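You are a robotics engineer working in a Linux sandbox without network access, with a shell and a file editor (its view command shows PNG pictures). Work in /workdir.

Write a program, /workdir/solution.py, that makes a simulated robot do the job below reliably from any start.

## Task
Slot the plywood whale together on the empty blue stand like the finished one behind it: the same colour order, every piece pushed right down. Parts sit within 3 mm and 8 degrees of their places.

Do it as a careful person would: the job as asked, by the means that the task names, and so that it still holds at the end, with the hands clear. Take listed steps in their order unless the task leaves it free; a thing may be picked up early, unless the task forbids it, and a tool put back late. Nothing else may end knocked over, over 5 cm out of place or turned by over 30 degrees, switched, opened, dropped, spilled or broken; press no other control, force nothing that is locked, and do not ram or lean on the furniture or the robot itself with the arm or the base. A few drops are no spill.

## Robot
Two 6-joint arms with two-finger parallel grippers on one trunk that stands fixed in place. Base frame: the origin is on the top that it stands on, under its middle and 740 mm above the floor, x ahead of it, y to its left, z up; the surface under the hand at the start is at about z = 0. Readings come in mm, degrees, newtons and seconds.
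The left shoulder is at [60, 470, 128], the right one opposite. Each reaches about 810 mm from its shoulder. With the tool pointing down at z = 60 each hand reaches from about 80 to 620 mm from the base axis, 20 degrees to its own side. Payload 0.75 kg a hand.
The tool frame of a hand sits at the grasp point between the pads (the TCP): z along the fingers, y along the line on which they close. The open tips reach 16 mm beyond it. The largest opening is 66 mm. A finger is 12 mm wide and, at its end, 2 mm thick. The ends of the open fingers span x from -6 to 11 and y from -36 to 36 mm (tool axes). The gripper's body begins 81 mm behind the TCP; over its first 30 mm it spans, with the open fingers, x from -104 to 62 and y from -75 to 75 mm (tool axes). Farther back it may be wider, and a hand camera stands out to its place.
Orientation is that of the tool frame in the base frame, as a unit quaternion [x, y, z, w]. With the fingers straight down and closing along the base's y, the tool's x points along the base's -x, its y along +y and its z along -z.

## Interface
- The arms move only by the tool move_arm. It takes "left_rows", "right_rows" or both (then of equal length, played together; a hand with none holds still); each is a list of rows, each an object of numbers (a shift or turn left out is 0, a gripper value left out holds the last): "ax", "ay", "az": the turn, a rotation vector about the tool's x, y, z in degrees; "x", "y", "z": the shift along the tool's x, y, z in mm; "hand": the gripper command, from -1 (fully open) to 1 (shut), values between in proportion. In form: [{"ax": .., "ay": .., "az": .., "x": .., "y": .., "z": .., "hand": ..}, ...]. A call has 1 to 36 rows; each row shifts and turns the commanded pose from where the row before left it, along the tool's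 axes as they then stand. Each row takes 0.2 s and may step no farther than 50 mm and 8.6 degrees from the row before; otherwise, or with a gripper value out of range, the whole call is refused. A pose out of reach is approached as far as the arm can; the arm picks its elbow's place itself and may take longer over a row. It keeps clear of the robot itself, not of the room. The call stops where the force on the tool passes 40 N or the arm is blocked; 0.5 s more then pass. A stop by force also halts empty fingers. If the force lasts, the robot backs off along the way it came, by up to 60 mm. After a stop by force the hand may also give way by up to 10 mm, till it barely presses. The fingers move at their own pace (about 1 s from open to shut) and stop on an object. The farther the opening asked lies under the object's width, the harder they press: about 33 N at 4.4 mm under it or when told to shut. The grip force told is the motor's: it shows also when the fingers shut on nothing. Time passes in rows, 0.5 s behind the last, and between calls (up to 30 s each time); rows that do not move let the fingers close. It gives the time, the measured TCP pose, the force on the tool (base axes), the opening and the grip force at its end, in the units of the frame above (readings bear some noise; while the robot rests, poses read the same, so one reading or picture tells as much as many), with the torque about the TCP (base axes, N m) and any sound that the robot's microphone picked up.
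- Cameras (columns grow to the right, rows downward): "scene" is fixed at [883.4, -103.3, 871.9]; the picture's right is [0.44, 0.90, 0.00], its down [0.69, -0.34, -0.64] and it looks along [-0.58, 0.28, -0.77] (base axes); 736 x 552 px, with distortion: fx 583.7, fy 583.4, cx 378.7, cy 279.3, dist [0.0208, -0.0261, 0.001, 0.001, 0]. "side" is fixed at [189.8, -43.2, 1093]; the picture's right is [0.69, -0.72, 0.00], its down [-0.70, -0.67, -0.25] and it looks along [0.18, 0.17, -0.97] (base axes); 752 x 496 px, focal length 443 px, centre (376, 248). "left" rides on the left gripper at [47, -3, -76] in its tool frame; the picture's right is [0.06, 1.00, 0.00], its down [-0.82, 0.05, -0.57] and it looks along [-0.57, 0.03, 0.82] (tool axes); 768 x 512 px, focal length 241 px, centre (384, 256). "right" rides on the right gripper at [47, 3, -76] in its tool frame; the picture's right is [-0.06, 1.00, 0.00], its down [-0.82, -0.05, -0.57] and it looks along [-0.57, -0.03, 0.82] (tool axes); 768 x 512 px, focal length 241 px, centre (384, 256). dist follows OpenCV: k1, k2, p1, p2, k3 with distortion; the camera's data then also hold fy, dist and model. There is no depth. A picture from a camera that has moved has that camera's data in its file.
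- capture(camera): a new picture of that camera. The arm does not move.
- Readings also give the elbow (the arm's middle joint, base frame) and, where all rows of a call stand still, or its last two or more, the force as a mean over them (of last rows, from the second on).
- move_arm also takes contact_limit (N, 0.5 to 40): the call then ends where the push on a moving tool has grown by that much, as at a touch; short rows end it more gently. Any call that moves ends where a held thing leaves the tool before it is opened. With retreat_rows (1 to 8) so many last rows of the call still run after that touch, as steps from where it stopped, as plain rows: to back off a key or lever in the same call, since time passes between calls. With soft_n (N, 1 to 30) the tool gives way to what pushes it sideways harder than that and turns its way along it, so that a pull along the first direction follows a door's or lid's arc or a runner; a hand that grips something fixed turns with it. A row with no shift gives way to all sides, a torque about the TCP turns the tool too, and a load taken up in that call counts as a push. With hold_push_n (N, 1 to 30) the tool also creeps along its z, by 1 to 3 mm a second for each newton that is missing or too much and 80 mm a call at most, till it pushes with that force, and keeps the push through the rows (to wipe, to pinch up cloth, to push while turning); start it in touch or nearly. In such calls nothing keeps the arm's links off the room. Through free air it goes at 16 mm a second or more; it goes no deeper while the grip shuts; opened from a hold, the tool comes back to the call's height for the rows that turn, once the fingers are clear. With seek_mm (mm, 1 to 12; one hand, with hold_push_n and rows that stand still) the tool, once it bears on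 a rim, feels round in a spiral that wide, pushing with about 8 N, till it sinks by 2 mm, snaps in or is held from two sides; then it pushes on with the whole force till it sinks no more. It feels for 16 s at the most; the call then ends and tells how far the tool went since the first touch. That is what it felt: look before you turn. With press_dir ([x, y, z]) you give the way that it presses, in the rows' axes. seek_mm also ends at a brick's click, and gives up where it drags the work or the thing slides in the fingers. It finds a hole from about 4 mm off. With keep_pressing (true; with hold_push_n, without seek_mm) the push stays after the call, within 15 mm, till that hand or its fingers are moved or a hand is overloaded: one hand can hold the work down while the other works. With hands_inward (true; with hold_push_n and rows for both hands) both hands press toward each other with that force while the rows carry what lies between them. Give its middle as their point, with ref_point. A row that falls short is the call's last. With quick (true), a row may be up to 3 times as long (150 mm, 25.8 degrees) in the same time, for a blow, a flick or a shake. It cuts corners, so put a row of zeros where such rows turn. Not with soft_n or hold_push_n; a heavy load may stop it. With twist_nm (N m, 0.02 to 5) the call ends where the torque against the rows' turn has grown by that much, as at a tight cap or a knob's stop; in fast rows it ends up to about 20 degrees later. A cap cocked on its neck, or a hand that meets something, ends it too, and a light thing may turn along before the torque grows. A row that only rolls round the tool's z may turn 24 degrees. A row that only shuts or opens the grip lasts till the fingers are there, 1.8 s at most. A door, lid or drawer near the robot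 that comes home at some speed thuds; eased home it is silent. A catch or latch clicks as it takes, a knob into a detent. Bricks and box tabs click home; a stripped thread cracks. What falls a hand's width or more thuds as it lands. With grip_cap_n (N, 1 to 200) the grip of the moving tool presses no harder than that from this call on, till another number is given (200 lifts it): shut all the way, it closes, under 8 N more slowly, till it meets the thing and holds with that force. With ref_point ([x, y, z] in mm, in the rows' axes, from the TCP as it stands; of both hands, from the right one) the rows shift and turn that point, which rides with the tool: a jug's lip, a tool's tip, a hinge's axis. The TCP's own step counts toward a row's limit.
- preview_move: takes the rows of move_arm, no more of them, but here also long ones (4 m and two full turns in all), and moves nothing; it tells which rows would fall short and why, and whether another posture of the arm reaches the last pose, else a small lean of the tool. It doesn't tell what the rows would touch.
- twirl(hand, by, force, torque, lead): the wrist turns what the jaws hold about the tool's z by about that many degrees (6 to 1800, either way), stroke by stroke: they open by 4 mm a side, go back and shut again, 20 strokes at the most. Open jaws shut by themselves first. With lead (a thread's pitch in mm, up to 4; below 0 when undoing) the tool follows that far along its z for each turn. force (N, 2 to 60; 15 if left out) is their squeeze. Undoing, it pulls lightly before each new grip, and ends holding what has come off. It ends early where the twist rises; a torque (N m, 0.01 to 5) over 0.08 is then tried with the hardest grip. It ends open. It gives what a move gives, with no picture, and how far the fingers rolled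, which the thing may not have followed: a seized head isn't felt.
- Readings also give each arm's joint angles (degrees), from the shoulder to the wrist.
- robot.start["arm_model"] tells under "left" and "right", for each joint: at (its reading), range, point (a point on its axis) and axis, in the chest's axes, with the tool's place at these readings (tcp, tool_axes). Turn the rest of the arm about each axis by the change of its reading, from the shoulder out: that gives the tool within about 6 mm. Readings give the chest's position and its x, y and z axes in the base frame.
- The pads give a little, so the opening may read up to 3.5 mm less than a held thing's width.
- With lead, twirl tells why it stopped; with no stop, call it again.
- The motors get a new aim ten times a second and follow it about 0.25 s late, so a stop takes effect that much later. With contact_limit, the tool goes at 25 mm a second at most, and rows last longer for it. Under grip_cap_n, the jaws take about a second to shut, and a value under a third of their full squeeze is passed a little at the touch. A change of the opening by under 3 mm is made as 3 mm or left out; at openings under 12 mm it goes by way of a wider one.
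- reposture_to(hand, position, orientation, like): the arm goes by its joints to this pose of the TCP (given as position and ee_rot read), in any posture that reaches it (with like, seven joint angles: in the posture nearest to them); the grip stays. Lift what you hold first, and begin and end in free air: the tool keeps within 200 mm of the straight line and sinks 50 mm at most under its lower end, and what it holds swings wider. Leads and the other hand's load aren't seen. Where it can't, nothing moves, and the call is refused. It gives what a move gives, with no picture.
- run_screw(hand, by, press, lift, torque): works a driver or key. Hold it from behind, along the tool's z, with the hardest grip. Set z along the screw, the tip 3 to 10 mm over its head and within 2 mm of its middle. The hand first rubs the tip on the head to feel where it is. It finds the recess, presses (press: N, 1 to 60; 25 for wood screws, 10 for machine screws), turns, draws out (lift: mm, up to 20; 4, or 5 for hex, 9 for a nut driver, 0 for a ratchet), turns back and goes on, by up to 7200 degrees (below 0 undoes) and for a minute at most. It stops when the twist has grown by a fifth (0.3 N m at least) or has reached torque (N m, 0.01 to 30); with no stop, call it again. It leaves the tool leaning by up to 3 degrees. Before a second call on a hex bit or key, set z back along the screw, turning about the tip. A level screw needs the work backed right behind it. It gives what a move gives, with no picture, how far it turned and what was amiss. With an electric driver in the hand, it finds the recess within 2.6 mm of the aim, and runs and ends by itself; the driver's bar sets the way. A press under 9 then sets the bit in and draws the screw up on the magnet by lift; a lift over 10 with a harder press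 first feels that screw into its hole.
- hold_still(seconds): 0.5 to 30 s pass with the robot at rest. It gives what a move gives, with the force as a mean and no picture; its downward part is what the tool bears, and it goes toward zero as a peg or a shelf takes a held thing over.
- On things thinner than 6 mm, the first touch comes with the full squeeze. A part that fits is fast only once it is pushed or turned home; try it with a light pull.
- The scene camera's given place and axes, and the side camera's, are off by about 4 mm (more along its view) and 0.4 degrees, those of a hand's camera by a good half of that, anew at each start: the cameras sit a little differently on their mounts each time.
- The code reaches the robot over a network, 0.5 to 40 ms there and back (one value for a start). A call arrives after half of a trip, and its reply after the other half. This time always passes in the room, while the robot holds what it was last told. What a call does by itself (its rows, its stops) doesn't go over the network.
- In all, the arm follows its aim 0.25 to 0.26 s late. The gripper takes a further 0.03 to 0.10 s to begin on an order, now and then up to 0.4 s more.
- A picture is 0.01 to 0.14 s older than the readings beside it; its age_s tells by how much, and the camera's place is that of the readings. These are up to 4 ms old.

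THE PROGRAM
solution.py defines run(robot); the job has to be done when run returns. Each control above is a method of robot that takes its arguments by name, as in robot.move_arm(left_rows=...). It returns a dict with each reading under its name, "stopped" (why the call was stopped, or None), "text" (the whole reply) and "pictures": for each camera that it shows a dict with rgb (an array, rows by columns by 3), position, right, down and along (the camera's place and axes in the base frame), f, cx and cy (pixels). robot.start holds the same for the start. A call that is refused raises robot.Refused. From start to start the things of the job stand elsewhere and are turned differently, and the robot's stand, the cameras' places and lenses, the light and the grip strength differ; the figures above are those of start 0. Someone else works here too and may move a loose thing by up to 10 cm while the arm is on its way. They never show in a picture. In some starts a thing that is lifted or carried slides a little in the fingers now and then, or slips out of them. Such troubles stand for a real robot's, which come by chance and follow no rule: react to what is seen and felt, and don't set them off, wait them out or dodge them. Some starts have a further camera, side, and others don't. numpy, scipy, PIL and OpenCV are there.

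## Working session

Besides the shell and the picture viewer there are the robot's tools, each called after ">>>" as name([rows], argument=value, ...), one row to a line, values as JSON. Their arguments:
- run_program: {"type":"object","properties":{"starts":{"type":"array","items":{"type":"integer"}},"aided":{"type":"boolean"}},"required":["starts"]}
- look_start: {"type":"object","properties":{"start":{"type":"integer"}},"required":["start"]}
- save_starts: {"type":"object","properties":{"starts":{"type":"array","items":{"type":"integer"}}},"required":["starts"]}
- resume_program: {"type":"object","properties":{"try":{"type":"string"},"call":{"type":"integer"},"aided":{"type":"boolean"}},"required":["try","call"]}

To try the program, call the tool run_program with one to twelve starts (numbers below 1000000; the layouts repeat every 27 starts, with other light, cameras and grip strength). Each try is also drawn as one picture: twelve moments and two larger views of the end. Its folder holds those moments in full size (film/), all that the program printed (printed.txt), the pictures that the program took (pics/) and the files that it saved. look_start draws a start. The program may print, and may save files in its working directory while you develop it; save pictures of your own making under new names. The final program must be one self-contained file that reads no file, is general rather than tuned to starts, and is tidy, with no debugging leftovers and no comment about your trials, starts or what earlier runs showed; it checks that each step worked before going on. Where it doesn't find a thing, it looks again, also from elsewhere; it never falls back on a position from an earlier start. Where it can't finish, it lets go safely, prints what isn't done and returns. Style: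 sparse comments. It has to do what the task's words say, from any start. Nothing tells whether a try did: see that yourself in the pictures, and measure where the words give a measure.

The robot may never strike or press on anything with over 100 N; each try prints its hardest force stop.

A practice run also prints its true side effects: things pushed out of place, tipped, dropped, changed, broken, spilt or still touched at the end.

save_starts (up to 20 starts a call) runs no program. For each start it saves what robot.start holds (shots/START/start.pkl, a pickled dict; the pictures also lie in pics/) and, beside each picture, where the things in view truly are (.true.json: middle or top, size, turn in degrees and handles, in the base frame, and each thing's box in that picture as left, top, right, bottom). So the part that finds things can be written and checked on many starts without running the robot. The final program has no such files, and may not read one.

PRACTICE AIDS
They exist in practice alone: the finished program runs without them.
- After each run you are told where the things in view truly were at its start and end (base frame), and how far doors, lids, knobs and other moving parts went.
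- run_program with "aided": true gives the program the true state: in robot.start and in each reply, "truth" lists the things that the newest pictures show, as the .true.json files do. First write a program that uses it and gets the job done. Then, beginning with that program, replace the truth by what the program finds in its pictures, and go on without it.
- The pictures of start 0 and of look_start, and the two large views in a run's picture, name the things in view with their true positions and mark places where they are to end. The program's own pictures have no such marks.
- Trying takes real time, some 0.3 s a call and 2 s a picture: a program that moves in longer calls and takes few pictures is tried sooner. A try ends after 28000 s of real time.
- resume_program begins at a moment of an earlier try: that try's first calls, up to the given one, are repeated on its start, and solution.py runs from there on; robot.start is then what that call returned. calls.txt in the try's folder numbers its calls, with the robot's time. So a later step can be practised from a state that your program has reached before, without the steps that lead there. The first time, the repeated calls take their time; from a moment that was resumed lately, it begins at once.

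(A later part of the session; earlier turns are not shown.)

```bash
cd /workdir; cat src/g_cell.py src/h_survey.py
```

```text
# ---------------------------------------------------------------- moving and looking

PARKED = np.array([5, -35, 115, 0, 80, 0.0])
EFFORT = np.array([1, 1, 1, 0.5, 0.5, 0.35])
TALLEST, WALLS = 185.0, (-200.0, 600.0)
# how far a thing may lie from where it is believed to be (mm and degrees, along and about its axes)
ON_TABLE = np.array([1, 1, 0, 0, 0, 0.4])
IN_GROOVE = np.array([1.0, 0.3, 0.2, 1.0, 0.7, 0.6])
IN_HAND = np.array([1.5, 0.2, 1.5, 0.6, 3.0, 0.6])
BY_EDGES = np.array([2, 0.5, 1.5, 2, 6, 3])
IN_SLOT = np.array([0.3, 0.3, 2.0, 0.8, 0.8, 1.0])
IN_STAND = np.array([0.3, 0.2, 0.2, 1.0, 0.15, 0.2])
FALLEN = np.array([4, 3, 4, 8, 4, 8])


class Cell:
    """The arms, the cameras, and the things whose places are known."""

    def __init__(self, robot):
        self.robot, self.belief, self.rng = robot, Belief(), np.random.default_rng(0)
        self.arms = [Arm(name, robot, self.belief) for name in ("left", "right")]
        self.arms[1].other, self.arms[0].other = self.arms
        self.fixtures = fixtures([arm.told for arm in self.arms])
        self.balance = {name: table_balance(picture["rgb"]) for name, picture in robot.start["pictures"].items()}
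        self.fixed = [Thing(name, pose=camera_pose(robot.start["pictures"][name])) for name in ("scene", "side") if name in self.balance]
        for camera in self.fixed:
            self.belief.loosen(camera, (4, 4, 7, 0.4, 0.4, 0.4))
        self.scene, self.floor, self.walls = [], TALLEST - 30, WALLS

    def holder(self, thing):
        return next((arm for arm in self.arms if thing.rides_on(arm.hand)), None)

    def group(self, *roots):
        return [t for t in self.scene if any(t.rides_on(root) for root in roots)]

    def roots(self):
        return [t for t in self.scene if t.parent is None]

    def room(self, arm=None, but=None, balls=()):
        """What is in an arm's way; without an arm, what is in the way of both."""
        things = [t for t in self.scene if t is not but and self.holder(t) is None]
        balls = [self.fixtures, *balls] + ([] if arm is None else [arm.other.balls()])
        return Room(things, np.vstack(balls), self.floor, self.walls)

    def go(self, arm, q, margin=22):
        """Travels through free air; parks the other arm if it is in the way."""
        if joint_room(q) < -3:
            raise Stuck(f"the {arm.name} arm can't reach")
        for _ in range(2):
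            room = self.room(arm)
            if room.clearance(*arm.chain.balls(q, arm.bulk())) > 1:
                way = find_way(arm.chain, arm.bulk(), room, arm.q, q, margin, self.rng)
                if way is not None:
                    return arm.travel(way)
            if q is not PARKED:
                self.park(arm.other)
            margin *= 0.6
        raise Stuck(f"no way for the {arm.name} arm")

    def park(self, arm):
        if abs(arm.q - PARKED).max() > 5:
            self.go(arm, PARKED)

    def capture(self, camera):
        picture = self.robot.capture(camera=camera.name)["pictures"][camera.name]
        balls = np.vstack([self.fixtures] + [arm.balls(hand=hand_balls(arm.gap)) for arm in self.arms])
        return View(picture, camera, balls, self.balance[camera.name])

    def match(self, views, subjects):
        coarse = [view for view in views if subjects and self.belief.spread(view.camera)[3:].max() > 0.8]
        return Fit(self.belief, views, self.group(*subjects), self.scene, coarse)

    def slack(self, thing):
        """The plane in which a thing may have been shifted, how far, and how loosely it then lies."""
        arm = self.holder(thing)
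        if arm is None:
            return on_table(*thing.world()[:2, 3], 0), ((125, 125), 45, 4), FALLEN if thing.shape.upright else 4 * ON_TABLE, np.eye(4)
        pad = inv(thing.pose) @ shift(*PAD)
        plane = thing.world() @ shift(pad[0, 3], 0, pad[2, 3]) @ turn("x", 90)
        return plane, ((18, 18), 60, 1.5), IN_HAND if arm.gap < 2 * PLY else BY_EDGES, pad

    def look(self, cameras, *subjects):
        """Corrects the belief by new pictures. What doesn't lie on its edges is sought nearby; what is gone is forgotten."""
        views = [self.capture(camera) for camera in cameras]
        before = self.belief.remember()
        fit = self.match(views, subjects)
        for subject in subjects:
            group = self.group(subject)
            share, count = fit.support(*group)
            if count < 25 or share > 0.72:
                continue
            after, rest = self.belief.remember(), [s for s in subjects if s is not subject and s in self.scene]
            self.belief.recall(before)
            self.match(views, rest)
            plane, sweep, give, about = self.slack(subject)
            hunt = Hunt(views, [t for t in self.scene if t not in group])
            score, move = hunt.sweep(group, plane, *sweep)
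            elsewhere = score > max(hunt.sweep(group, plane, (0, 0), 0, sweep[2])[0] + 0.12, 0.2)
            pose = subject.pose @ inv(subject.world()) @ move @ subject.world() if elsewhere else subject.pose
            self.belief.recall(before)
            self.belief.put(subject, subject.parent, pose, give, about)
            moved, anew = self.belief.remember(), self.match(views, rest + [subject])
            if anew.support(*group)[0] > max(share + 0.2, 0.6) and anew.support(*group)[1] > 25:
                before, fit = moved, anew
            else:
                self.belief.recall(after)
                if share < 0.3 and self.holder(subject) is None and self.gone(views, group):
                    self.forget(subject)
                    self.belief.recall(before)
                    fit = self.match(views, rest)
        return views, fit

    def gone(self, views, things):
        """Whether the pictures show the places of the things, and not their colours."""
        like = np.concatenate([view.showing(thing, self.scene, thing.colour) for view in views for thing in things])
        return len(like) > 12 and like.mean() < 0.2

    def forget(self, thing):
        self.scene = [t for t in self.scene if not t.rides_on(thing)]
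        self.floor = TALLEST - 30 if thing.parent is None else self.floor

    def blind_eye(self, arm, pose, balls=()):
        """What the arm's camera would see at this pose, past its open fingers and other balls."""
        hand = hand_balls(WIDE)
        hand[:, :3] = apply(pose @ inv(arm.camera.pose), hand[:, :3])
        return Eye(self.robot.start["pictures"][arm.name], Thing("eye", pose=pose), np.vstack([hand, *balls]))

    def free_viewpoints(self, arm, points, distances):
        q, cameras = viewpoints(arm, points, self.rng, 1500, distances, (30, 85))
        free = np.flatnonzero(self.room(arm).clearance(*arm.chain.balls(q[:250], hand_balls(WIDE))) > 45)[:80]
        return q[free], cameras[free]


# ---------------------------------------------------------------- finding the things

class Part(Thing):
    """A part of the whale. It has seats on its host; gates are the heights over them at which it meshes."""

    def __init__(self, name, shape, colour, host, pinches, across):
        super().__init__(name, shape=shape, colour=colour)
        self.host, self.pinches, self.seats, self.gates, self.feet = host, pinches, [], [], np.zeros((1, 3))
        self.grasps = pinches + [grasp for place in across for grasp in edge_grasps(*place)]

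    def assign(self, slot, depth):
        self.seats = [in_slot(slot, depth) @ turn("z", flip) for flip in (0, 180)]
        self.gates = [max(slot[2:]) - slot[1] + depth, max(depth, min(slot[2:]) - slot[1])]

    def offset(self):
        """How it lies against the nearest of its seats."""
        moves = [to_vec(inv(self.host.world() @ seat) @ self.world()) for seat in self.seats]
        return min(moves, key=lambda move: abs(move[3:]).max())

    def meshed(self):
        offset = self.offset()
        return (abs(offset) < [12, 12, self.gates[0] + 3, 20, 20, 20]).all()

    def seated(self):
        return self.parent is self.host and (abs(self.offset() + [0, 0, 1, 0, 0, 0]) < [2.5, 2.5, 2.6, 6, 6, 6]).all()


class Table(Cell):
    """Finds the kit and reads the finished model."""
    SPOTS = np.mgrid[-250:551:80, -480:481:80, 40:41].reshape(3, -1).T

    def __init__(self, robot):
        super().__init__(robot)
        self.stand, self.model = Thing("stand", shape=STAND, colour="blue"), Thing("model", shape=STAND, colour="blue")
        self.rail = Thing("rail", shape=RAIL, colour="wood")
        self.blocks = [Thing("block", shape=BLOCK, colour="wood") for _ in range(2)]
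        self.body = Part("body", BODY, "teal", self.stand, body_grasps(), [((a + b) / 2, 26, b - a) for a, b in TABS])
        self.body.gates, self.body.feet = [STAND_TOP - ON_STAND[2, 3]], np.array([(sum(tab) / 2, 0, 0) for tab in TABS])
        self.belief.put(self.body, self.rail, IN_RAIL, IN_GROOVE)
        self.spout = Part("spout", PIECES[0], "white", self.body, piece_grasps(PIECES[0]), [(0, 24, 30)])
        self.tail = Part("tail", PIECES[-1], "teal", self.body, piece_grasps(PIECES[-1]), [(0, 20, 34)])
        self.ribs = [Part(colour + " rib", shape, colour, self.body, piece_grasps(shape), [(0, 0.36 * height, width)])
                     for shape, (colour, (width, height)) in zip(PIECES[1:], RIB_SIZES.items())]
        self.spout.assign(SLOTS[0], DEPTHS[0])
        self.tail.assign(SLOTS[-1], DEPTHS[-1])
        self.parts = [self.body, *self.ribs, self.spout, self.tail]
        back = Thing("model's body", self.model, ON_STAND, BODY, "teal")
        self.model_parts = [back] + [Thing("model's piece", back, in_slot(slot, depth), shape, colour) for slot, depth, shape, colour
                                     in zip(SLOTS, DEPTHS, PIECES, ["white"] + ["rib"] * 6 + ["teal"])]
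        for thing in self.holders() + self.parts:
            self.belief.span(thing)
        self.colour_votes, self.lost_at = np.zeros((6, 6)), None

    def holders(self):
        return [self.stand, self.rail, *self.blocks, self.model]

    def riders(self, root):
        """What would go along with a holder; a block's pieces are sought one by one."""
        return [] if root in self.blocks else [t for t in self.parts + self.model_parts if t.rides_on(root)]

    def accept(self, view, group, parent, pose, give):
        """Takes the first of the group to be at this pose if the picture's edges bear that out."""
        before, scene, thing = self.belief.remember(), self.scene, group[0]
        self.belief.put(thing, parent, pose, give)
        self.scene = scene + group
        if thing in self.blocks:
            for part in self.parts[1:]:
                self.find_part(view, part, self.free_grooves(thing))
            group = self.group(thing)
        share, count = Fit(self.belief, [view], group, self.scene).support(*group)
        if share < 0.6 or count < 12:
            self.belief.recall(before)
            self.scene = scene
        return thing in self.scene

    def find_holder(self, view, root):
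        hunt, group, root.pose = Hunt([view], self.scene), [root] + self.riders(root), shift(150, 0)
        for sweep in (((470, 600), 180 if len(group) > 1 else 90, 7), ((16, 16), 8, 2)):
            score, move = hunt.sweep(group, root.pose, *sweep)
            root.pose = move @ root.pose
        if score > (0.7 if group == [self.stand] else 0.3) and self.accept(view, group, None, root.pose, 7 * ON_TABLE):
            if root is self.model:
                self.walls = WALLS if root.pose[0, 3] > 200 else (WALLS[0], np.inf)
            if group == [self.stand]:
                self.body.seats = []

    def free_grooves(self, *blocks):
        return [(block, groove) for block in blocks for groove in GROOVES if block in self.scene
                and not any(t.parent is block and abs(t.pose[0, 3] - groove[0, 3]) < 20 for t in self.scene)]

    def find_part(self, view, part, places, lying=False):
        """Seeks a missing part at these places, and perhaps lying anywhere."""
        if part in self.scene:
            return
        hunt, options = Hunt([view], self.scene), []
        for parent, pose in places:
            if parent in self.scene:
                ghost = Thing("ghost", parent, pose, part.shape, part.colour)
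                options.append((hunt.sweep([ghost], ghost.world(), (9, 9), 0, 3)[0], parent, pose, IN_GROOVE * [3, 3, 1, 1, 1, 2]))
        for side in (90, -90)[:lying * (1 + (part is self.body))]:
            ghost = Thing("ghost", None, shift(150, 0, PLY / 2) @ turn("x", side) @ shift(*-part.shape.middle), part.shape, part.colour)
            score, move = hunt.sweep([ghost], shift(150, 0), (470, 600), 180, 5)
            options.append((score - 0.25, None, move @ ghost.pose, FALLEN))
        for score, parent, pose, give in sorted(options, key=lambda option: -option[0])[:2]:
            if score > 0.15 and self.accept(view, [part], parent, pose, give):
                return

    def read_colours(self, view):
        ribs = self.model_parts[2:8]
        for votes, rib in zip(self.colour_votes, ribs):
            like = np.array([view.showing(rib, self.scene, colour) for colour in RIB_SIZES])
            votes += like.sum(1) / (like.shape[1] + 4)
        slots, colours = linear_sum_assignment(-self.colour_votes)
        rivals = self.colour_votes.copy()
        rivals[slots, colours] = 0
        if (self.colour_votes[slots, colours] - rivals.max(1)).min() > 0.2:
            for slot, colour in zip(slots, colours):
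                self.ribs[colour].assign(SLOTS[slot + 1], DEPTHS[colour + 1])
                ribs[slot].colour = self.ribs[colour].colour

    def read_slots(self, view):
        """The stand's longer slot takes the tab under the head."""
        spots = [[(x + dx, dy, STAND_TOP) for dx in (-2, 0, 2) for dy in (-1, 0, 1)] for x in (-70, 70, -52, 52, -88, 88)]
        points = apply(self.stand.world(), spots)
        px, clear = view.project(points)
        if clear.all() and np.isinf(view.first_hits(points.reshape(-1, 3), [t for t in self.scene if t is not self.stand])).all():
            light = sample(view.rgb, px).mean((1, 2))
            one, other, *middles = light[:4] / light[[4, 5, 4, 5]]
            if max(*middles, min(one, other)) < 0.7 and max(one, other) > 0.85:
                self.body.seats = [turn("z", 0 if one < other else 180) @ ON_STAND]

    def identify(self, view):
        for root in self.holders():
            if root not in self.scene:
                self.find_holder(view, root)
        if all(root in self.scene for root in self.holders()):
            self.floor = 0.0
        for part in self.parts:
            places = [(self.rail, IN_RAIL @ turn("z", flip)) for flip in (0, 180)] if part is self.body else self.free_grooves(*self.blocks)
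            self.find_part(view, part, places + [(part.host, seat) for seat in part.seats[:1]], self.floor == 0)
        if self.model in self.scene and not self.ribs[0].seats:
            self.read_colours(view)
        if self.stand in self.scene and not self.body.seats:
            self.read_slots(view)

    def questions(self, *parts):
        """Spots at which there is still something to find out about the holders and these parts."""
        if self.floor > 0:
            return self.SPOTS
        spots = []
        if any(part not in self.scene for part in parts):
            spots += [apply(block.world() @ groove, (0, 0, 50)) for block, groove in self.free_grooves(*self.blocks)]
            spots += list(self.SPOTS[(abs(self.SPOTS[:, :2] - self.lost_at).max(1) < 250)]) if self.lost_at is not None else []
        if not self.ribs[0].seats:
            spots += [apply(self.model.world(), (0, 0, 100))]
        if not self.body.seats:
            spots += [apply(self.stand.world(), (x, 0, STAND_TOP)) for x in (-88, 88)]
        return np.array(spots)

    def survey(self, *parts):
        """Looks, from one place after another, till all is found and read."""
        cameras, earlier = list(self.fixed), []
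        for _ in range(14):
            if not cameras:
                cameras = [self.next_view(self.questions(*parts), earlier)]
            camera = cameras.pop(0)
            view = self.look([camera], *self.roots())[0][0]
            self.identify(view)
            if not len(self.questions(*parts)):
                return
            view.camera, view.maps = Thing("earlier", pose=camera.world()), {}
            earlier.append(view)
        missing = [t.name for t in self.holders() + self.parts if t not in self.scene]
        raise Stuck("can't find the " + ", ".join(missing) if missing else "can't read the model's colours or the stand's slots")

    def next_view(self, spots, earlier):
        """Brings a free hand to where it sees the spots that were seen least."""
        def near(eye):
            return eye.project(spots)[1] * np.minimum(350 / np.linalg.norm(spots - eye.camera.pose[:3, 3], axis=1), 1) ** 2

        need, options = np.prod([1 - 0.8 * near(view) for view in earlier], axis=0), []
        for arm in self.arms:
            eye = self.blind_eye(arm, np.eye(4))
            for q, eye.camera.pose in zip(*self.free_viewpoints(arm, spots, (230, 450))):
                fresh = min([np.linalg.norm(view.camera.pose[:3, 3] - eye.camera.pose[:3, 3]) for view in earlier] + [250]) / 250
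                options.append((fresh * (need @ near(eye)) / need.sum() / (1 + np.linalg.norm((q - arm.q) * EFFORT) / 300), arm, q))
        options = [option for option in options if option[1].load is None]
        if not options:
            raise Stuck("no place to look from")
        _, arm, q = max(options, key=lambda option: option[0])
        arm.open_to(WIDE)
        self.go(arm, q, 40)
        return arm.camera

    def calibrate(self, arm):
        """Looks at the things from the postures in which the hand's true place is least known."""
        def doubt(q):
            arm.chain.q = q
            spread = self.belief.spread(arm.hand, self.stand)
            arm.chain.q = arm.q
            return np.log(spread ** 2 @ [1, 1, 1, 4, 4, 4]) - np.linalg.norm((q - arm.q) * EFFORT) / 200

        block = min(self.blocks, key=lambda b: np.linalg.norm(b.pose[:3, 3] - arm.chain.parent.pose[:3, 3]))
        arm.open_to(WIDE)
        for target in (self.stand, block, self.body, block, self.stand):
            postures = self.free_viewpoints(arm, apply(target.world(), target.shape.middle), (210, 300))[0]
            if len(postures):
                self.go(arm, max(postures, key=doubt), 40)
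                self.look([arm.camera], *self.roots())
                if len(self.questions()):
                    self.survey()
```

```bash
cd /workdir; cat src/i_job.py; cat dev/trace.py dev/main.py dev/build.sh dev/watchdog.py
```

```text
# ---------------------------------------------------------------- the job

Step = namedtuple("Step", "arm grasp place seat")
LET_GO = 14.0


class Job(Table):
    """Builds the whale: one hand holds a part while the other's camera watches it go in."""
    troubled = False

    def plan(self, part):
        """The next step on the cheapest way of the part to a seat."""
        room, here, holder = self.room(but=part), part.world(), self.holder(part)
        holds = list(itertools.product(self.arms, part.pinches))
        if holder is None:
            starts = [(g.price / 2 + strain(arm, [here @ g.frame, here @ g.frame @ BACK_OFF, shift(z=60) @ here @ g.frame],
                                            opening(g.width), room, 2.5 if g.width == PLY else -1.5), arm, g)
                      for arm, g in itertools.product(self.arms, part.pinches if here[2, 2] > 0.8 else part.grasps)]
        else:
            starts = [(0, holder, Grasp(-4, inv(part.pose), PLY if holder.gap < 2 * PLY else holder.gap))]
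            holds += [starts[0][1:]] if holder.gap < 2 * PLY else []
        ends = []
        for (arm, g), seat in itertools.product(holds, part.seats):
            T = part.host.world() @ seat @ g.frame
            cost = strain(arm, [T, T @ BACK_OFF, shift(z=part.gates[0] + 22) @ T], LET_GO, room, 2 if g.price >= 0 else -1)
            if np.isfinite(cost):
                ends.append((cost + g.price, arm, g, seat))
        for cost, arm, last, seat in sorted(ends, key=lambda end: end[0])[:2]:
            ends += [(cost + 25 + g.price, arm.other, g, None) for g in part.pinches if hands_apart(g, last) > 8]
        routes = [(first + last + 8 * (a is not b), a, g, b, h, seat) for first, a, g in starts if np.isfinite(first)
                  for last, b, h, seat in ends if a is not b or (g is h and seat is not None)]
        for _, a, g, b, h, seat in sorted(routes, key=lambda route: route[0])[:1500]:
            if a is b:
                return Step(a, g, None, seat)
            place = meeting_place(a, g, b, h, room, self.rng) if hands_apart(g, h) > (6 if holder is None else 4) else None
            if place is not None:
                return Step(a, g, None, seat) if holder is None else Step(b, h, place, seat)
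        raise Stuck(f"the {part.name} is out of reach")

    def watch(self, arm, part, poses):
        """Brings the free arm to where its camera best sees the part at these poses."""
        holder = arm.other
        postures = np.nan_to_num(holder.chain.joints(np.array(poses) @ inv(part.pose)))
        foot = np.mean([T[:3, 3] for T in poses], axis=0) + [0, 0, 15]
        q, cameras = viewpoints(arm, foot, self.rng, 4000, (150, 320), (15, 65))
        rays = foot - cameras[:, :3, 3]
        cost = (np.linalg.norm(rays, axis=1) / 100 - 2.5 * abs(unit(rays) @ poses[0][:3, 1])
                + np.linalg.norm((q - arm.q) * EFFORT, axis=1) / 150)
        room, order = self.room(arm, balls=map(holder.balls, postures)), np.argsort(cost)[:400]
        order = order[room.clearance(*arm.chain.balls(q[order], hand_balls(WIDE)), far=30) > 24][:25]
        if not len(order):
            raise Stuck(f"no view of the {part.name}")
        others = [t for t in self.scene if t is not part]
        for k, (T, posture) in itertools.product(order, zip(poses, postures)):
            eye = self.blind_eye(arm, cameras[k], [self.fixtures, holder.balls(posture, hand_balls(PLY))])
            ghost = Thing("ghost", pose=T, shape=part.shape)
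            own, _, across, _ = eye.outline(ghost, others + [ghost])
            J = eye.slopes(ghost, own, across)[1]
            cov = np.linalg.inv(J.T @ J / 4 + np.diag(1 / np.square([4, 1, 4, 1, 5, 1])))
            cost[k] += 5 * np.sqrt(cov.diagonal() @ [1, 0, 1, 0, 1, 0]) / len(poses)
        arm.open_to(WIDE)
        self.go(arm, q[order[cost[order].argmin()]])

    def confirm(self, cameras, thing, *subjects):
        """Looks, and gives up the step if the thing isn't about where it was."""
        before = thing.world()
        for load in (arm.load for arm in self.arms if arm.load is not None):
            self.belief.loosen(load, *self.slack(load)[2:])
        self.look(cameras, *subjects)
        move = to_vec(inv(before) @ thing.world())
        if thing not in self.scene or np.linalg.norm(move[:3]) > 14 or np.linalg.norm(move[3:]) > 8:
            raise Stuck(f"the {thing.name} has moved")

    def take(self, arm, part, grasp):
        """From just in front of the part: moves in and shuts."""
        arm.line(part.world() @ grasp.frame @ shift(z=-16))
        arm.settle(part.world() @ grasp.frame @ shift(z=-16), PAD, 2.5 if grasp.width == PLY else 1.5)
        arm.line(part.world() @ grasp.frame, 4, free=grasp.width == PLY)
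        arm.settle(part.world() @ grasp.frame, PAD, 1.5 if grasp.width == PLY else 4, 2)
        miss = to_vec(inv(arm.pose() @ shift(*PAD)) @ part.world() @ grasp.frame @ shift(*PAD))
        arm.grip(0)
        if not -4 < arm.gap - grasp.width < 2.5:
            arm.grip(opening(grasp.width))
            raise Stuck(f"the {part.name} isn't in the fingers")
        pad = grasp.frame @ shift(*PAD)
        pose = shift(*PAD) @ from_vec(miss * [1, 0, 1, 0, 1, 0]) @ inv(pad)
        self.belief.put(part, arm.hand, pose, IN_HAND if grasp.width == PLY else BY_EDGES, pad)
        arm.load = part

    def pick(self, arm, part, grasp):
        source = part.parent
        arm.open_to(WIDE)
        over = arm.chain.joints(shift(z=70) @ part.world() @ grasp.frame @ BACK_OFF)
        if joint_room(over) > 0 and self.room().clearance(*arm.chain.balls(over, arm.bulk())) > 15:
            self.go(arm, over)
        self.confirm([arm.camera, self.fixed[0]], part, *self.roots())
        arm.open_to(opening(grasp.width))
        self.go(arm, arm.chain.joints(part.world() @ grasp.frame @ BACK_OFF))
        self.confirm([arm.camera], part, *self.roots())
        self.take(arm, part, grasp)
        if source is not part.host:
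            arm.line(shift(z=22) @ arm.pose(), 5, free=False)
            arm.line(shift(z=34) @ arm.pose(), 12)
            if source is not None:
                self.belief.loosen(source, ON_TABLE)

    def hand_over(self, part, taker, grasp, place):
        giver = taker.other
        self.go(giver, giver.chain.joints(place @ inv(part.pose)))
        self.watch(taker, part, [part.world()])
        self.confirm([taker.camera], part, part)
        taker.open_to(opening(grasp.width))
        self.go(taker, taker.chain.joints(part.world() @ grasp.frame @ BACK_OFF), 15)
        self.confirm([taker.camera], part, part)
        self.take(taker, part, grasp)
        giver.load = None
        giver.grip(opening(giver.gap))
        giver.line(giver.pose() @ BACK_OFF, 8)

    def insert(self, arm, part, seat):
        def above(height):
            return part.host.world() @ shift(z=height) @ seat

        def hand(height):
            return above(height) @ inv(part.pose)

        def push(height):
            arm.line(hand(height), 3, free=False)
            self.belief.loosen(self.stand, ON_TABLE / 2)
            if part is not self.body:
                self.belief.loosen(self.body, IN_STAND)
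            self.confirm([watcher.camera], self.stand, self.stand, part)
            return part.offset()[2]

        watcher, entry = arm.other, part.gates[0]
        if not part.meshed():
            self.go(arm, arm.chain.joints(hand(entry + 22)))
        self.watch(watcher, part, [above(entry + 10), above(0)])
        self.confirm([watcher.camera, arm.camera], self.stand, self.stand, part)
        for gate in [gate for gate in part.gates if part.offset()[2] > gate - 3.5]:
            for attempt in range(5):
                arm.line(hand(gate + 6), 5, free=gate == entry and not attempt)
                self.confirm([watcher.camera, arm.camera], self.stand, self.stand, part)
                if gate == entry:
                    arm.settle(hand(gate + 2.5), apply(part.pose, part.feet), 0.7 if part is self.body else 1.3, 6)
                if push(gate - 7) < gate - 3.5:
                    break
            else:
                raise Stuck(f"the {part.name} doesn't go in")
        if not any(push(-depth) < 1.2 for depth in (4, 8, 13)):
            raise Stuck(f"the {part.name} doesn't go right down")
        arm.relax()
        self.belief.put(part, part.host, seat, IN_SLOT)
        arm.load = None
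        arm.grip(LET_GO)
        arm.line(arm.pose() @ BACK_OFF, 8)
        self.look([watcher.camera, arm.camera], self.stand)

    def recover(self):
        """Gets the hands out into free air after a step that didn't work."""
        if not self.troubled:
            return
        self.troubled = False
        for arm in self.arms:
            if arm.load is not None and arm.gap < EMPTY:
                self.lost_at, arm.load.parent = arm.pose()[:2, 3], None
                self.scene.remove(arm.load)
                arm.load = None
        for arm in sorted(self.arms, key=lambda each: each.load is not None):
            if self.room(arm).clearance(*arm.chain.balls(arm.q, arm.bulk())) > 12:
                continue
            if arm.load is None:
                arm.open_to(max(arm.gap, LET_GO))
                arm.line(arm.pose() @ BACK_OFF, free=False)
            else:
                rise = arm.load.gates[0] + 20 - arm.load.offset()[2] if arm.load.meshed() else 30
                arm.line(shift(z=rise) @ arm.pose(), free=False)

    def set_down(self, arm):
        """Lays the arm's load on a free spot of the table."""
        part, room = arm.load, self.room(arm)
        aloft = Room([], room.balls, -100, room.walls)
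        aloft.solids = room.solids
        for lean, x, y, yaw in self.rng.uniform((-70, 80, -330, -180), (70, 260, 330, 180), (3000, 4)):
            T = on_table(x, y, yaw) @ turn("x", lean)
            T[2, 3] = PLY - apply(T, part.shape.in_space(part.shape.poly))[:, 2].min()
            T, balls = T @ inv(part.pose), part.shape.balls(T)
            if (aloft.clearance(balls[:, :3], balls[:, 3]) > 45
                    and np.isfinite(strain(arm, [T, T @ BACK_OFF, shift(z=40) @ T], opening(arm.gap), room, 4))):
                self.go(arm, arm.chain.joints(shift(z=40) @ T))
                arm.line(T, 4, free=False)
                arm.load, self.lost_at = None, (x, y)
                self.forget(part)
                arm.grip(opening(arm.gap))
                return arm.line(arm.pose() @ BACK_OFF)
        raise Stuck(f"no place to put the {part.name} down")

    def fit(self, part):
        """Takes one step after another, whatever became of the last, till the part is seated."""
        for _ in range(14):
            try:
                self.recover()
                if len(self.questions(part)):
                    self.survey(part)
                if part.seated():
                    return
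                step, holder = self.plan(part), self.holder(part)
                if holder is None:
                    self.pick(step.arm, part, step.grasp)
                elif holder is step.arm:
                    self.insert(holder, part, step.seat)
                else:
                    self.hand_over(part, step.arm, step.grasp, step.place)
            except Stuck as trouble:
                print(trouble)
                self.troubled = True
        self.let_go()

    def let_go(self):
        self.recover()
        for arm in self.arms:
            if arm.load is not None:
                self.set_down(arm)

    def inspect(self):
        """Measures anew, from both hands, how each part sits."""
        for arm in self.arms:
            postures, cameras = self.free_viewpoints(arm, apply(self.stand.world(), (0, 0, 90)), (220, 300))
            if len(postures):
                arm.open_to(WIDE)
                self.go(arm, postures[(cameras[:, 2, 3] + 0.3 * np.linalg.norm((postures - arm.q) * EFFORT, axis=1)).argmin()], 30)
        for part in self.parts:
            if part.parent is part.host:
                self.belief.loosen(part, IN_STAND if part is self.body else IN_SLOT)
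        self.look([arm.camera for arm in self.arms], self.stand)

    def build(self):
        for arm in self.arms:
            self.park(arm)
        self.survey(*self.parts)
        for arm in self.arms:
            self.calibrate(arm)
        for _ in range(3):
            for part in [self.body, *self.ribs[::-1], self.spout, self.tail]:
                if part is self.body or self.body.seated():
                    self.fit(part)
            self.inspect()
            if not self.undone():
                return

    def undone(self):
        return [part.name for part in self.parts if not (part in self.scene and part.seated())]


def run(robot):
    job = Job(robot)
    for stage in (job.build, job.let_go, *(lambda arm=arm: job.park(arm) for arm in job.arms)):
        try:
            stage()
        except (Stuck, robot.Refused) as trouble:
            print(trouble)
    print("Not in place: " + ", ".join(job.undone()) if job.undone() else "The whale is finished.")


# ---- practice only: logging, overlays, recording
import pickle, time, os, functools, traceback
np.set_printoptions(precision=2, suppress=True, linewidth=220)
LOG = []
T0 = time.time()
STATE = {'n': 0, 'depth': 0, 'calls': 0, 'job': None}
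def log(*a):
    with open('log.txt', 'a') as f: print('%3d' % STATE['calls'], ' ' * STATE['depth'], *a, file=f)
class Recorder:
    def __init__(s, robot): s.robot = robot; s.start = robot.start; s.Refused = robot.Refused
    def __getattr__(s, name):
        def call(**k):
            STATE['calls'] += 1
            r = getattr(s.robot, name)(**k)
            LOG.append((name, k, {a: b for a, b in r.items() if a != 'pictures'}, {c: {a: b for a, b in p.items() if a != 'rgb'} for c, p in r.get('pictures', {}).items()}))
            if name == 'move_arm':
                STATE['last'] = r
                if r['stopped'] or any(w in r['text'] for w in ('short', 'ound', 'thud', 'click', 'clear')): log('TEXT', r['stopped'], r['text'][:400].replace('\n', ' | '))
            return r
        return call
def overlay(view, fit, name, sc=1.5):
    im = cv2.resize((np.clip(view.rgb, 0, 1) ** 0.8 * 255).astype('uint8')[:, :, ::-1], None, fx=sc, fy=sc, interpolation=cv2.INTER_CUBIC)
    for v, thing, own, found, across, plain, _ in fit.marks:
        if v is view:
            px = view.slopes(thing, own, across)[0]; miss = ((found - px) * across).sum(1)
            for p, m, q in zip(px, miss, plain):
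                cv2.circle(im, (int((p[0] + .5) * sc * 16 - 8), int((p[1] + .5) * sc * 16 - 8)), 10, (0, 255, 0) if abs(m) < 1.2 and q > .15 else (0, 0, 255) if q > .15 else (255, 0, 255), -1, cv2.LINE_AA, 4)
    os.makedirs('ov', exist_ok=True); cv2.imwrite(f'ov/{name}.jpg', im, [cv2.IMWRITE_JPEG_QUALITY, 88])
def nm(a):
    if isinstance(a, (Thing, Arm)): return a.name
    if isinstance(a, (int, float, str, np.floating)): return str(a if isinstance(a, str) else round(float(a), 1))
    return '.'
def traced(cls, name, after=None, head=True):
    f = getattr(cls, name)
    @functools.wraps(f)
    def g(self, *a, **k):
        STATE['insp'] = name == 'inspect' or STATE.get('insp') and name != 'fit'
        if head: log(name, *[nm(x) for x in a if nm(x) != '.'])
        STATE['depth'] += 1; t = time.process_time()
        try:
            r = f(self, *a, **k)
            if after: after(self, r, time.process_time() - t, *a, **k)
            return r
        except Stuck as e:
            if not getattr(e, 'told', 0): log('STUCK', e); e.told = 1
            raise
        finally: STATE['depth'] -= 1
    setattr(cls, name, g)
def after_follow(arm, r, t, path, free=True):
    d = arm.pose()[:3, 3] - arm.chain.tool(path[-1])[:3, 3]; s = STATE['last']
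    log('>', arm.name[0], len(path), 'free' if free else 'push', 'miss', d.round(1), (arm.q - path[-1]), 'gap', arm.gap, 'F', np.round(s[arm.name + '_ft_force']), 'q', arm.q.round().astype(int))
SHOTS = []
def after_look(job, r, t, cameras, *subjects):
    if r is None: return
    views, fit = r
    for k, v in enumerate(views):
        overlay(v, fit, '%03d_%s' % (STATE['calls'], v.camera.name))
    things = list(dict.fromkeys(m[1] for m in fit.marks))
    log('look', *[v.camera.name[:2] for v in views], '%.1fs' % t, 'chi %.0f' % fit.surprise, ' '.join('%s %.2f/%d' % (x.name[:3], *fit.support(*job.group(x))) for x in subjects if x in job.scene))
    p = STATE.get('part')
    if p in job.scene and p.host in job.scene and p.seats and np.linalg.norm(p.offset()[:2]) < 20:
        log('    ', p.name, 'off', p.offset(), 'sd', job.belief.spread(p, p.host).round(1), 'sup %.2f/%d' % fit.support(p), 'in', p.parent.name, slide(p), 'lean %.1f' % job.body.offset()[3] if p is not job.body else '')
    elif p in job.scene and job.holder(p): log('    ', p.name, 'sup %.2f/%d' % fit.support(p), slide(p))
    if STATE.get('insp'): [log('    ', x.name, x.offset(), '%.2f/%d' % fit.support(x)) for x in job.parts if x in job.scene and x.seats]
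    SHOTS.append((STATE['calls'], [v.camera.name for v in views], {x.name: x.world() for x in job.fixed + [a.camera for a in job.arms]}, {x.name: x.world() for x in job.scene}, {a.name: (a.q, a.gap, a.pose()) for a in job.arms}, nm(p)))
def slide(p):
    return to_vec(shift(*-PAD) @ p.pose @ inv(STATE['held']) @ shift(*PAD)).round(1) if p.parent is not None and 'hand' in p.parent.name else ''
def tilt_of(g): return '%.0f@%.0f,%.0f' % (np.degrees(np.arctan2(g[2, 0] * -1, -g[2, 2])), *apply(g, PAD)[[0, 2]])
def after_plan(job, r, t, part):
    STATE['part'] = part; log('%.1fs' % t, r.arm.name, tilt_of(r.grasp.frame), 'w%.0f' % r.grasp.width, None if r.place is None else to_vec(r.place).round(), 'noseat' if r.seat is None else '')
def after_take(job, r, t, arm, part, grasp): STATE['held'] = part.pose
def after_identify(job, r, t, view):
    log('%.1fs' % t, 'missing', [x.name for x in job.holders() + job.parts if x not in job.scene], 'colours', bool(job.ribs[0].seats), 'slots', bool(job.body.seats))
def after_sweep(hunt, r, t, group, plane, reach, *a):
    if reach[0] > 17: log('sweep', group[0].name, group[0].colour, reach, '%.2f' % r[0], to_vec(inv(group[0].world()) @ r[1] @ group[0].world()).round() if reach[0] < 200 else (r[1] @ group[0].world())[:2, 3].round(), '%.1fs' % t)
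def install():
    traced(Arm, 'follow', after_follow, False); traced(Arm, 'grip', lambda a, r, t, g: log('gap', a.gap, STATE['last'][a.name + '_grasp_force']))
    traced(Job, 'look', after_look, False); traced(Job, 'plan', after_plan); traced(Job, 'take', after_take); traced(Job, 'identify', after_identify, False); traced(Hunt, 'sweep', after_sweep, False)
    for n in TRACE:
        if hasattr(Job, n): traced(Job, n)
TRACE = ['calibrate', 'watch', 'pick', 'hand_over', 'insert', 'park', 'survey', 'press', 'inspect', 'forget', 'fit', 'next_view', 'set_down']
def finish(job):
    pickle.dump((LOG, SHOTS, {k: v for k, v in job.robot.start.items() if k != 'pictures'}, job.balance), open('rec.pkl', 'wb'))
    for a in job.arms: log(a.name, 'base', to_vec(a.chain.parent.pose), 'off', a.chain.offsets, 'cam', a.camera.pose[:3, 3], 'fr', a.friction)
    for x in job.scene:
        if "'" not in x.name: log('END', x.name, apply(x.world(), x.shape.middle).round(1), '%.1f' % heading(x.world()), x.offset() if x in job.parts and x.seats else '')
    print('real %.0f cpu %.0f calls %d' % (time.time() - T0, time.process_time(), STATE['calls']))


_plain, _Job = run, Job
class Job(_Job):
    def __init__(s, robot):
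        super().__init__(robot); STATE['job'] = s
def run(robot):
    install()
    try: _plain(Recorder(robot))
    except Exception: log(traceback.format_exc()); print(traceback.format_exc())
    finish(STATE['job'])
#!/bin/bash
# build.sh seconds files...
cd /workdir; T=$1; shift; cat "$@" dev/watchdog.py | sed "s/WATCHDOG/$T/" > solution.py; python3 -m py_compile solution.py && wc -l solution.py; grep -n "while " solution.py
true


import faulthandler, sys
_run = run
def run(robot):
    faulthandler.dump_traceback_later(WATCHDOG, exit=True, file=sys.__stderr__)
    try:
        _run(robot)
    finally:
        faulthandler.cancel_dump_traceback_later()
```

```bash
cd /workdir; ls runs | tail -12; cut -c1-200 runs/012_start4/log.txt | head -120
```

```text
010_start11
010_start5
011_start0
011_start11
011_start17
011_start3
012_start1
012_start12
012_start13
012_start2
012_start4
012_start7
  0  park left
  1    > l 22 free miss [-0.8 -0.2  0.9] [-0.05  0.07 -0.28  0.14  0.49 -0.4 ] gap 66.0 F [2. 1. 3.] q [  5 -35 115   0  80   0]
  1  park right
  2    > r 19 free miss [ 0.3  0.9 -1. ] [ 0.34  0.39 -0.16 -0.16  0.3   0.34] gap 66.0 F [ 2.  1. -0.] q [  5 -35 115   0  80   0]
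  2  survey body red rib orange rib yellow rib green rib blue rib purple rib spout tail
  3    look sc 0.0s chi 0 
  3     sweep stand blue (470, 600) 0.53 [-242. -224.] 0.1s
  3     sweep rail wood (470, 600) 0.22 [-319. -196.] 0.2s
  3     sweep block wood (470, 600) 0.41 [213. 266.] 0.0s
  3     sweep block wood (470, 600) 0.30 [ 129. -245.] 0.0s
  3     sweep model blue (470, 600) 0.48 [-242. -238.] 0.6s
  3    1.9s missing ['stand', 'rail', 'body', 'green rib', 'blue rib', 'spout'] colours True slots False
  4     sweep block wood (125, 125) 0.47 [3. 5. 0. 0. 0. 0.] 0.1s
  4    look si 1.0s chi 29 blo 0.82/195 blo 0.63/254 mod 0.83/513
  4     sweep stand blue (470, 600) 0.93 [199. -14.] 0.0s
  4     sweep rail wood (470, 600) 0.38 [101.   0.] 0.2s
  4     sweep ghost green (470, 600) 0.36 [ 134. -290.] 0.0s
  4     sweep ghost blue (470, 600) 0.23 [182. 255.] 0.0s
  4     sweep ghost white (470, 600) 0.57 [ 357. -365.] 0.0s
  4    0.6s missing ['green rib', 'spout'] colours True slots True
  4   next_view
  5     > l 27 free miss [ 1.2  0.2 -3. ] [-0.1   0.21  0.24 -0.08 -0.19  0.33] gap 66.0 F [-2.  3. -4.] q [ 64 -16 116  36  42 111]
  6     sweep model blue (125, 125) 0.05 [-3. -7.  0.  0.  0.  0.] 0.4s
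  6    look le 1.7s chi 13 blo 0.88/264 blo 0.79/234 mod 0.59/148 sta 1.00/188 rai 0.84/236
  6     sweep ghost green (470, 600) 0.67 [ 131. -420.] 0.0s
  6     sweep ghost white (470, 600) 0.63 [352.  -5.] 0.0s
  6    0.1s missing ['green rib', 'spout'] colours True slots True
  6   next_view
  7     > l 22 free miss [ 2.4 -2.8  0.5] [ 0.3   0.31 -0.37  0.65 -0.14  0.21] gap 66.0 F [ 5. -0. -2.] q [ -1   4 120  38 107  26]
  8    look le 0.6s chi 4 blo 0.86/375 blo 0.85/202 mod 0.57/14 sta 0.92/157 rai 0.91/260
  8     sweep ghost green (470, 600) 0.00 [ -61. -253.] 0.0s
  8     sweep ghost white (470, 600) 0.78 [145. 227.] 0.0s
  8    0.1s missing ['green rib'] colours True slots True
  8   next_view
  9     > r 22 free miss [-1.5 -1.8 -1.6] [-0.34 -0.5   0.57 -0.22 -0.02 -0.09] gap 66.0 F [ 0. -1. -1.] q [ 12 -27 122  51 104  56]
 10     sweep block wood (125, 125) 0.33 [ 1. -4.  0. -0. -0. -4.] 0.1s
 10    look ri 1.8s chi 4 blo 0.81/245 blo 0.57/287 mod 0.84/782 sta 1.00/123 rai 0.95/257
 10     sweep ghost green (470, 600) 0.15 [  64. -310.] 0.0s
 10    0.0s missing ['green rib'] colours True slots True
 10   next_view
 11     > r 14 free miss [ 0.9  1.2 -0.1] [ 0.2   0.07 -0.31 -0.08 -0.16  0.22] gap 66.0 F [ 0.  0. -2.] q [ 18  16 105  41 103  67]
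 12     sweep block wood (125, 125) 0.26 [ 1. -4.  0.  0.  0.  0.] 0.2s
 12     sweep rail wood (125, 125) 0.34 [-4.  0.  0.  0. -0.  3.] 0.1s
 12    look ri 1.9s chi 5 blo 0.00/0 blo 0.69/352 mod 0.82/671 sta 1.00/192 rai 0.56/198
 12     sweep ghost green (470, 600) 0.33 [-125. -378.] 0.0s
 12    0.1s missing ['green rib'] colours True slots True
 12   next_view
 13     > r 27 free miss [ 0.5 -0.1  2.7] [-0.11 -0.2  -0.29  0.04  0.17  0.  ] gap 66.0 F [-0.  0. -1.] q [ 72  14  74   5 111  17]
 14    look ri 0.3s chi 10 blo 0.79/282 blo 0.77/401 mod 0.00/0 sta 1.00/225 rai 0.77/128
 14     sweep ghost green (470, 600) 0.08 [ 131. -363.] 0.0s
 14    0.1s missing ['green rib'] colours True slots True
 14   next_view
 15     > l 22 free miss [-0.4  0.1  0.2] [ 0.03 -0.2   0.2  -0.1  -0.19 -0.25] gap 66.0 F [ 5. -5. -0.] q [45 37 79 81 88 72]
 16    look le 0.3s chi 7 blo 0.00/0 blo 0.72/240 mod 0.80/433 sta 0.96/285 rai 0.95/218
 16     sweep ghost green (470, 600) 0.07 [  80. -344.] 0.0s
 16    0.1s missing ['green rib'] colours True slots True
 16   next_view
 17     > r 30 free miss [-1.2  0.4 -2.4] [ 0.06  0.5  -0.01  0.18 -0.1   0.26] gap 66.0 F [-3.  4.  0.] q [129 -16 122 -43  91 -34]
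 18     sweep block wood (125, 125) 0.19 [ 4.  1. -0.  0.  0.  0.] 0.2s
 18     sweep model blue (125, 125) 0.01 [-5. -2.  0.  0.  0.  0.] 0.5s
 18    forget model
 18    look ri 2.4s chi 10 blo 0.84/187 blo 0.61/340 sta 0.98/123 rai 0.89/147
 18     sweep model blue (470, 600) 0.04 [570. 329.] 0.9s
 18    1.4s missing ['model', 'green rib'] colours True slots True
 18   next_view
 19     > l 28 free miss [-0.1  0.7  1. ] [ 0.06 -0.08 -0.15 -0.01  0.17  0.17] gap 66.0 F [ 0.  1. -2.] q [ 92 -24  98  18 108 105]
 20     sweep block wood (125, 125) 0.16 [ 7.  6. -0.  0.  0.  4.] 0.2s
 20    look le 0.6s chi 5 blo 0.77/260 blo 0.60/85 sta 0.00/0 rai 0.00/0
 20     sweep model blue (470, 600) 0.04 [437. 168.] 0.9s
 20    1.5s missing ['model', 'green rib'] colours True slots True
 20   next_view
 22     > l 41 free miss [ 1.1 -0.4 -0.1] [ 0.    0.24 -0.24 -0.15  0.04 -0.15] gap 66.0 F [ 5. -4.  6.] q [  43   -6   74  -15   97 -137]
 23    look le 0.1s chi 4 blo 0.95/233 blo 0.00/0 sta 0.96/67 rai 0.92/185
 23     sweep model blue (470, 600) 0.17 [-242. -231.] 0.9s
 23    1.5s missing ['model', 'green rib'] colours True slots True
 23   next_view
 24     > l 23 free miss [-1.4  1.4 -0.6] [ 0.35 -0.32  0.36  0.05  0.07  0.13] gap 66.0 F [-0.  1. -1.] q [ 76 -28 124 -16 113 -20]
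 25    look le 0.1s chi 2 blo 0.94/341 blo 0.00/0 sta 0.95/103 rai 0.91/143
 25     sweep model blue (470, 600) 0.04 [514. 336.] 1.0s
 25    1.5s missing ['model', 'green rib'] colours True slots True
 25   next_view
 27     > r 38 free miss [ 2.  -3.1  1.4] [-0.16 -0.57 -0.27 -0.08  0.82 -0.13] gap 66.0 F [ 3. -2. -0.] q [109 -58 128  39 110  92]
 28     sweep block wood (125, 125) 0.29 [ 5. -3.  0. -0. -0. -8.] 0.2s
 28     sweep rail wood (125, 125) 0.06 [-16. -20.  -0.  -0.   0. -20.] 0.1s
 28    look ri 0.8s chi 2 blo 0.00/0 blo 0.64/338 sta 0.00/0 rai 0.69/29
 28     sweep model blue (470, 600) 0.10 [-256. -231.] 0.9s
 28    1.4s missing ['model', 'green rib'] colours True slots True
 28   next_view
 30     > r 43 free miss [-1.7 -0.6 -2.5] [ 0.06 -0.17  0.44 -0.56 -0.14  0.41] gap 66.0 F [-3.  1. -2.] q [-23  -3  93  33  76 126]
 31    look ri 0.1s chi 0 blo 0.88/112 blo 0.00/0 sta 0.71/14 rai 0.00/0
 31     sweep model blue (470, 600) 0.03 [ 598. -595.] 0.9s
 31    1.5s missing ['model', 'green rib'] colours True slots True
 31   STUCK can't find the model, green rib
 31  park left
 32    > l 24 free miss [ 0.2 -1.3 -2. ] [ 0.23  0.18  0.22  0.1  -0.12  0.22] gap 66.0 F [-2. -0. -1.] q [  5 -35 115   0  80   0]
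 32  park right
 34    > r 35 free miss [ 1.  -0.2 -0.9] [-0.22 -0.12  0.34  0.19 -0.63 -0.7 ] gap 66.0 F [-2.  1. -2.] q [  5 -35 115   0  79  -1]
 34  left base [ 52.91 466.5  128.38  -0.06   0.17   0.15] off [-0.39 -0.15 -0.28  1.84 -2.83  1.78] cam [ 47.21  -5.78 -74.99] fr [0.14 0.1  0.3  0.13 0.1  0.15]
 34  right base [  64.93 -475.81  127.34    0.01   -0.2    -0.05] off [-0.13  0.02  0.22  0.52  0.25  2.2 ] cam [ 43.81   1.33 -70.44] fr [0.2  0.3  0.16 0.12 0.13 0.04]
 34  END block [198.6 249.   11. ] 83.9 
 34  END orange rib [196.  228.   60.3] -5.9 [100.81 259.04 -33.07   0.28  -0.14  -7.17]
 34  END yellow rib [204.8 311.6  57.5] -6.2 [111.36 314.54 -33.79   0.21  -0.04  -7.49]
 34  END block [ 123.6 -220.7   11. ] 78.2 
 34  END red rib [ 119.1 -241.2   61.2] -12.1 [  13.45 -180.56  -33.92    0.06    0.01  -13.34]
 34  END purple rib [ 128.3 -200.    43. ] -12.1 [  23.5  -279.04  -33.77    0.29    0.11  -13.37]
 34  END tail [ 110.  -282.1   43.4] -12.2 [   3.08 -416.57 -102.74   -0.25    0.52  -13.49]
 34  END stand [200.4 -21.9  12. ] -88.5 
 34  END rail [100.4  -1.6  11. ] 91.2 
 34  END body [100.   14.5  77.4] 91.3 [29.43 99.45 -0.07  0.01  0.06 -0.23]
 34  END blue rib [191.5 186.5  48.5] -6.6 [ 95.33 133.6  -32.81  -0.14  -0.04  -7.82]
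 34  END spout [200.7 269.8  43.5] -6.3 [106.27 358.43 -93.22   0.26   0.09  -7.54]
```

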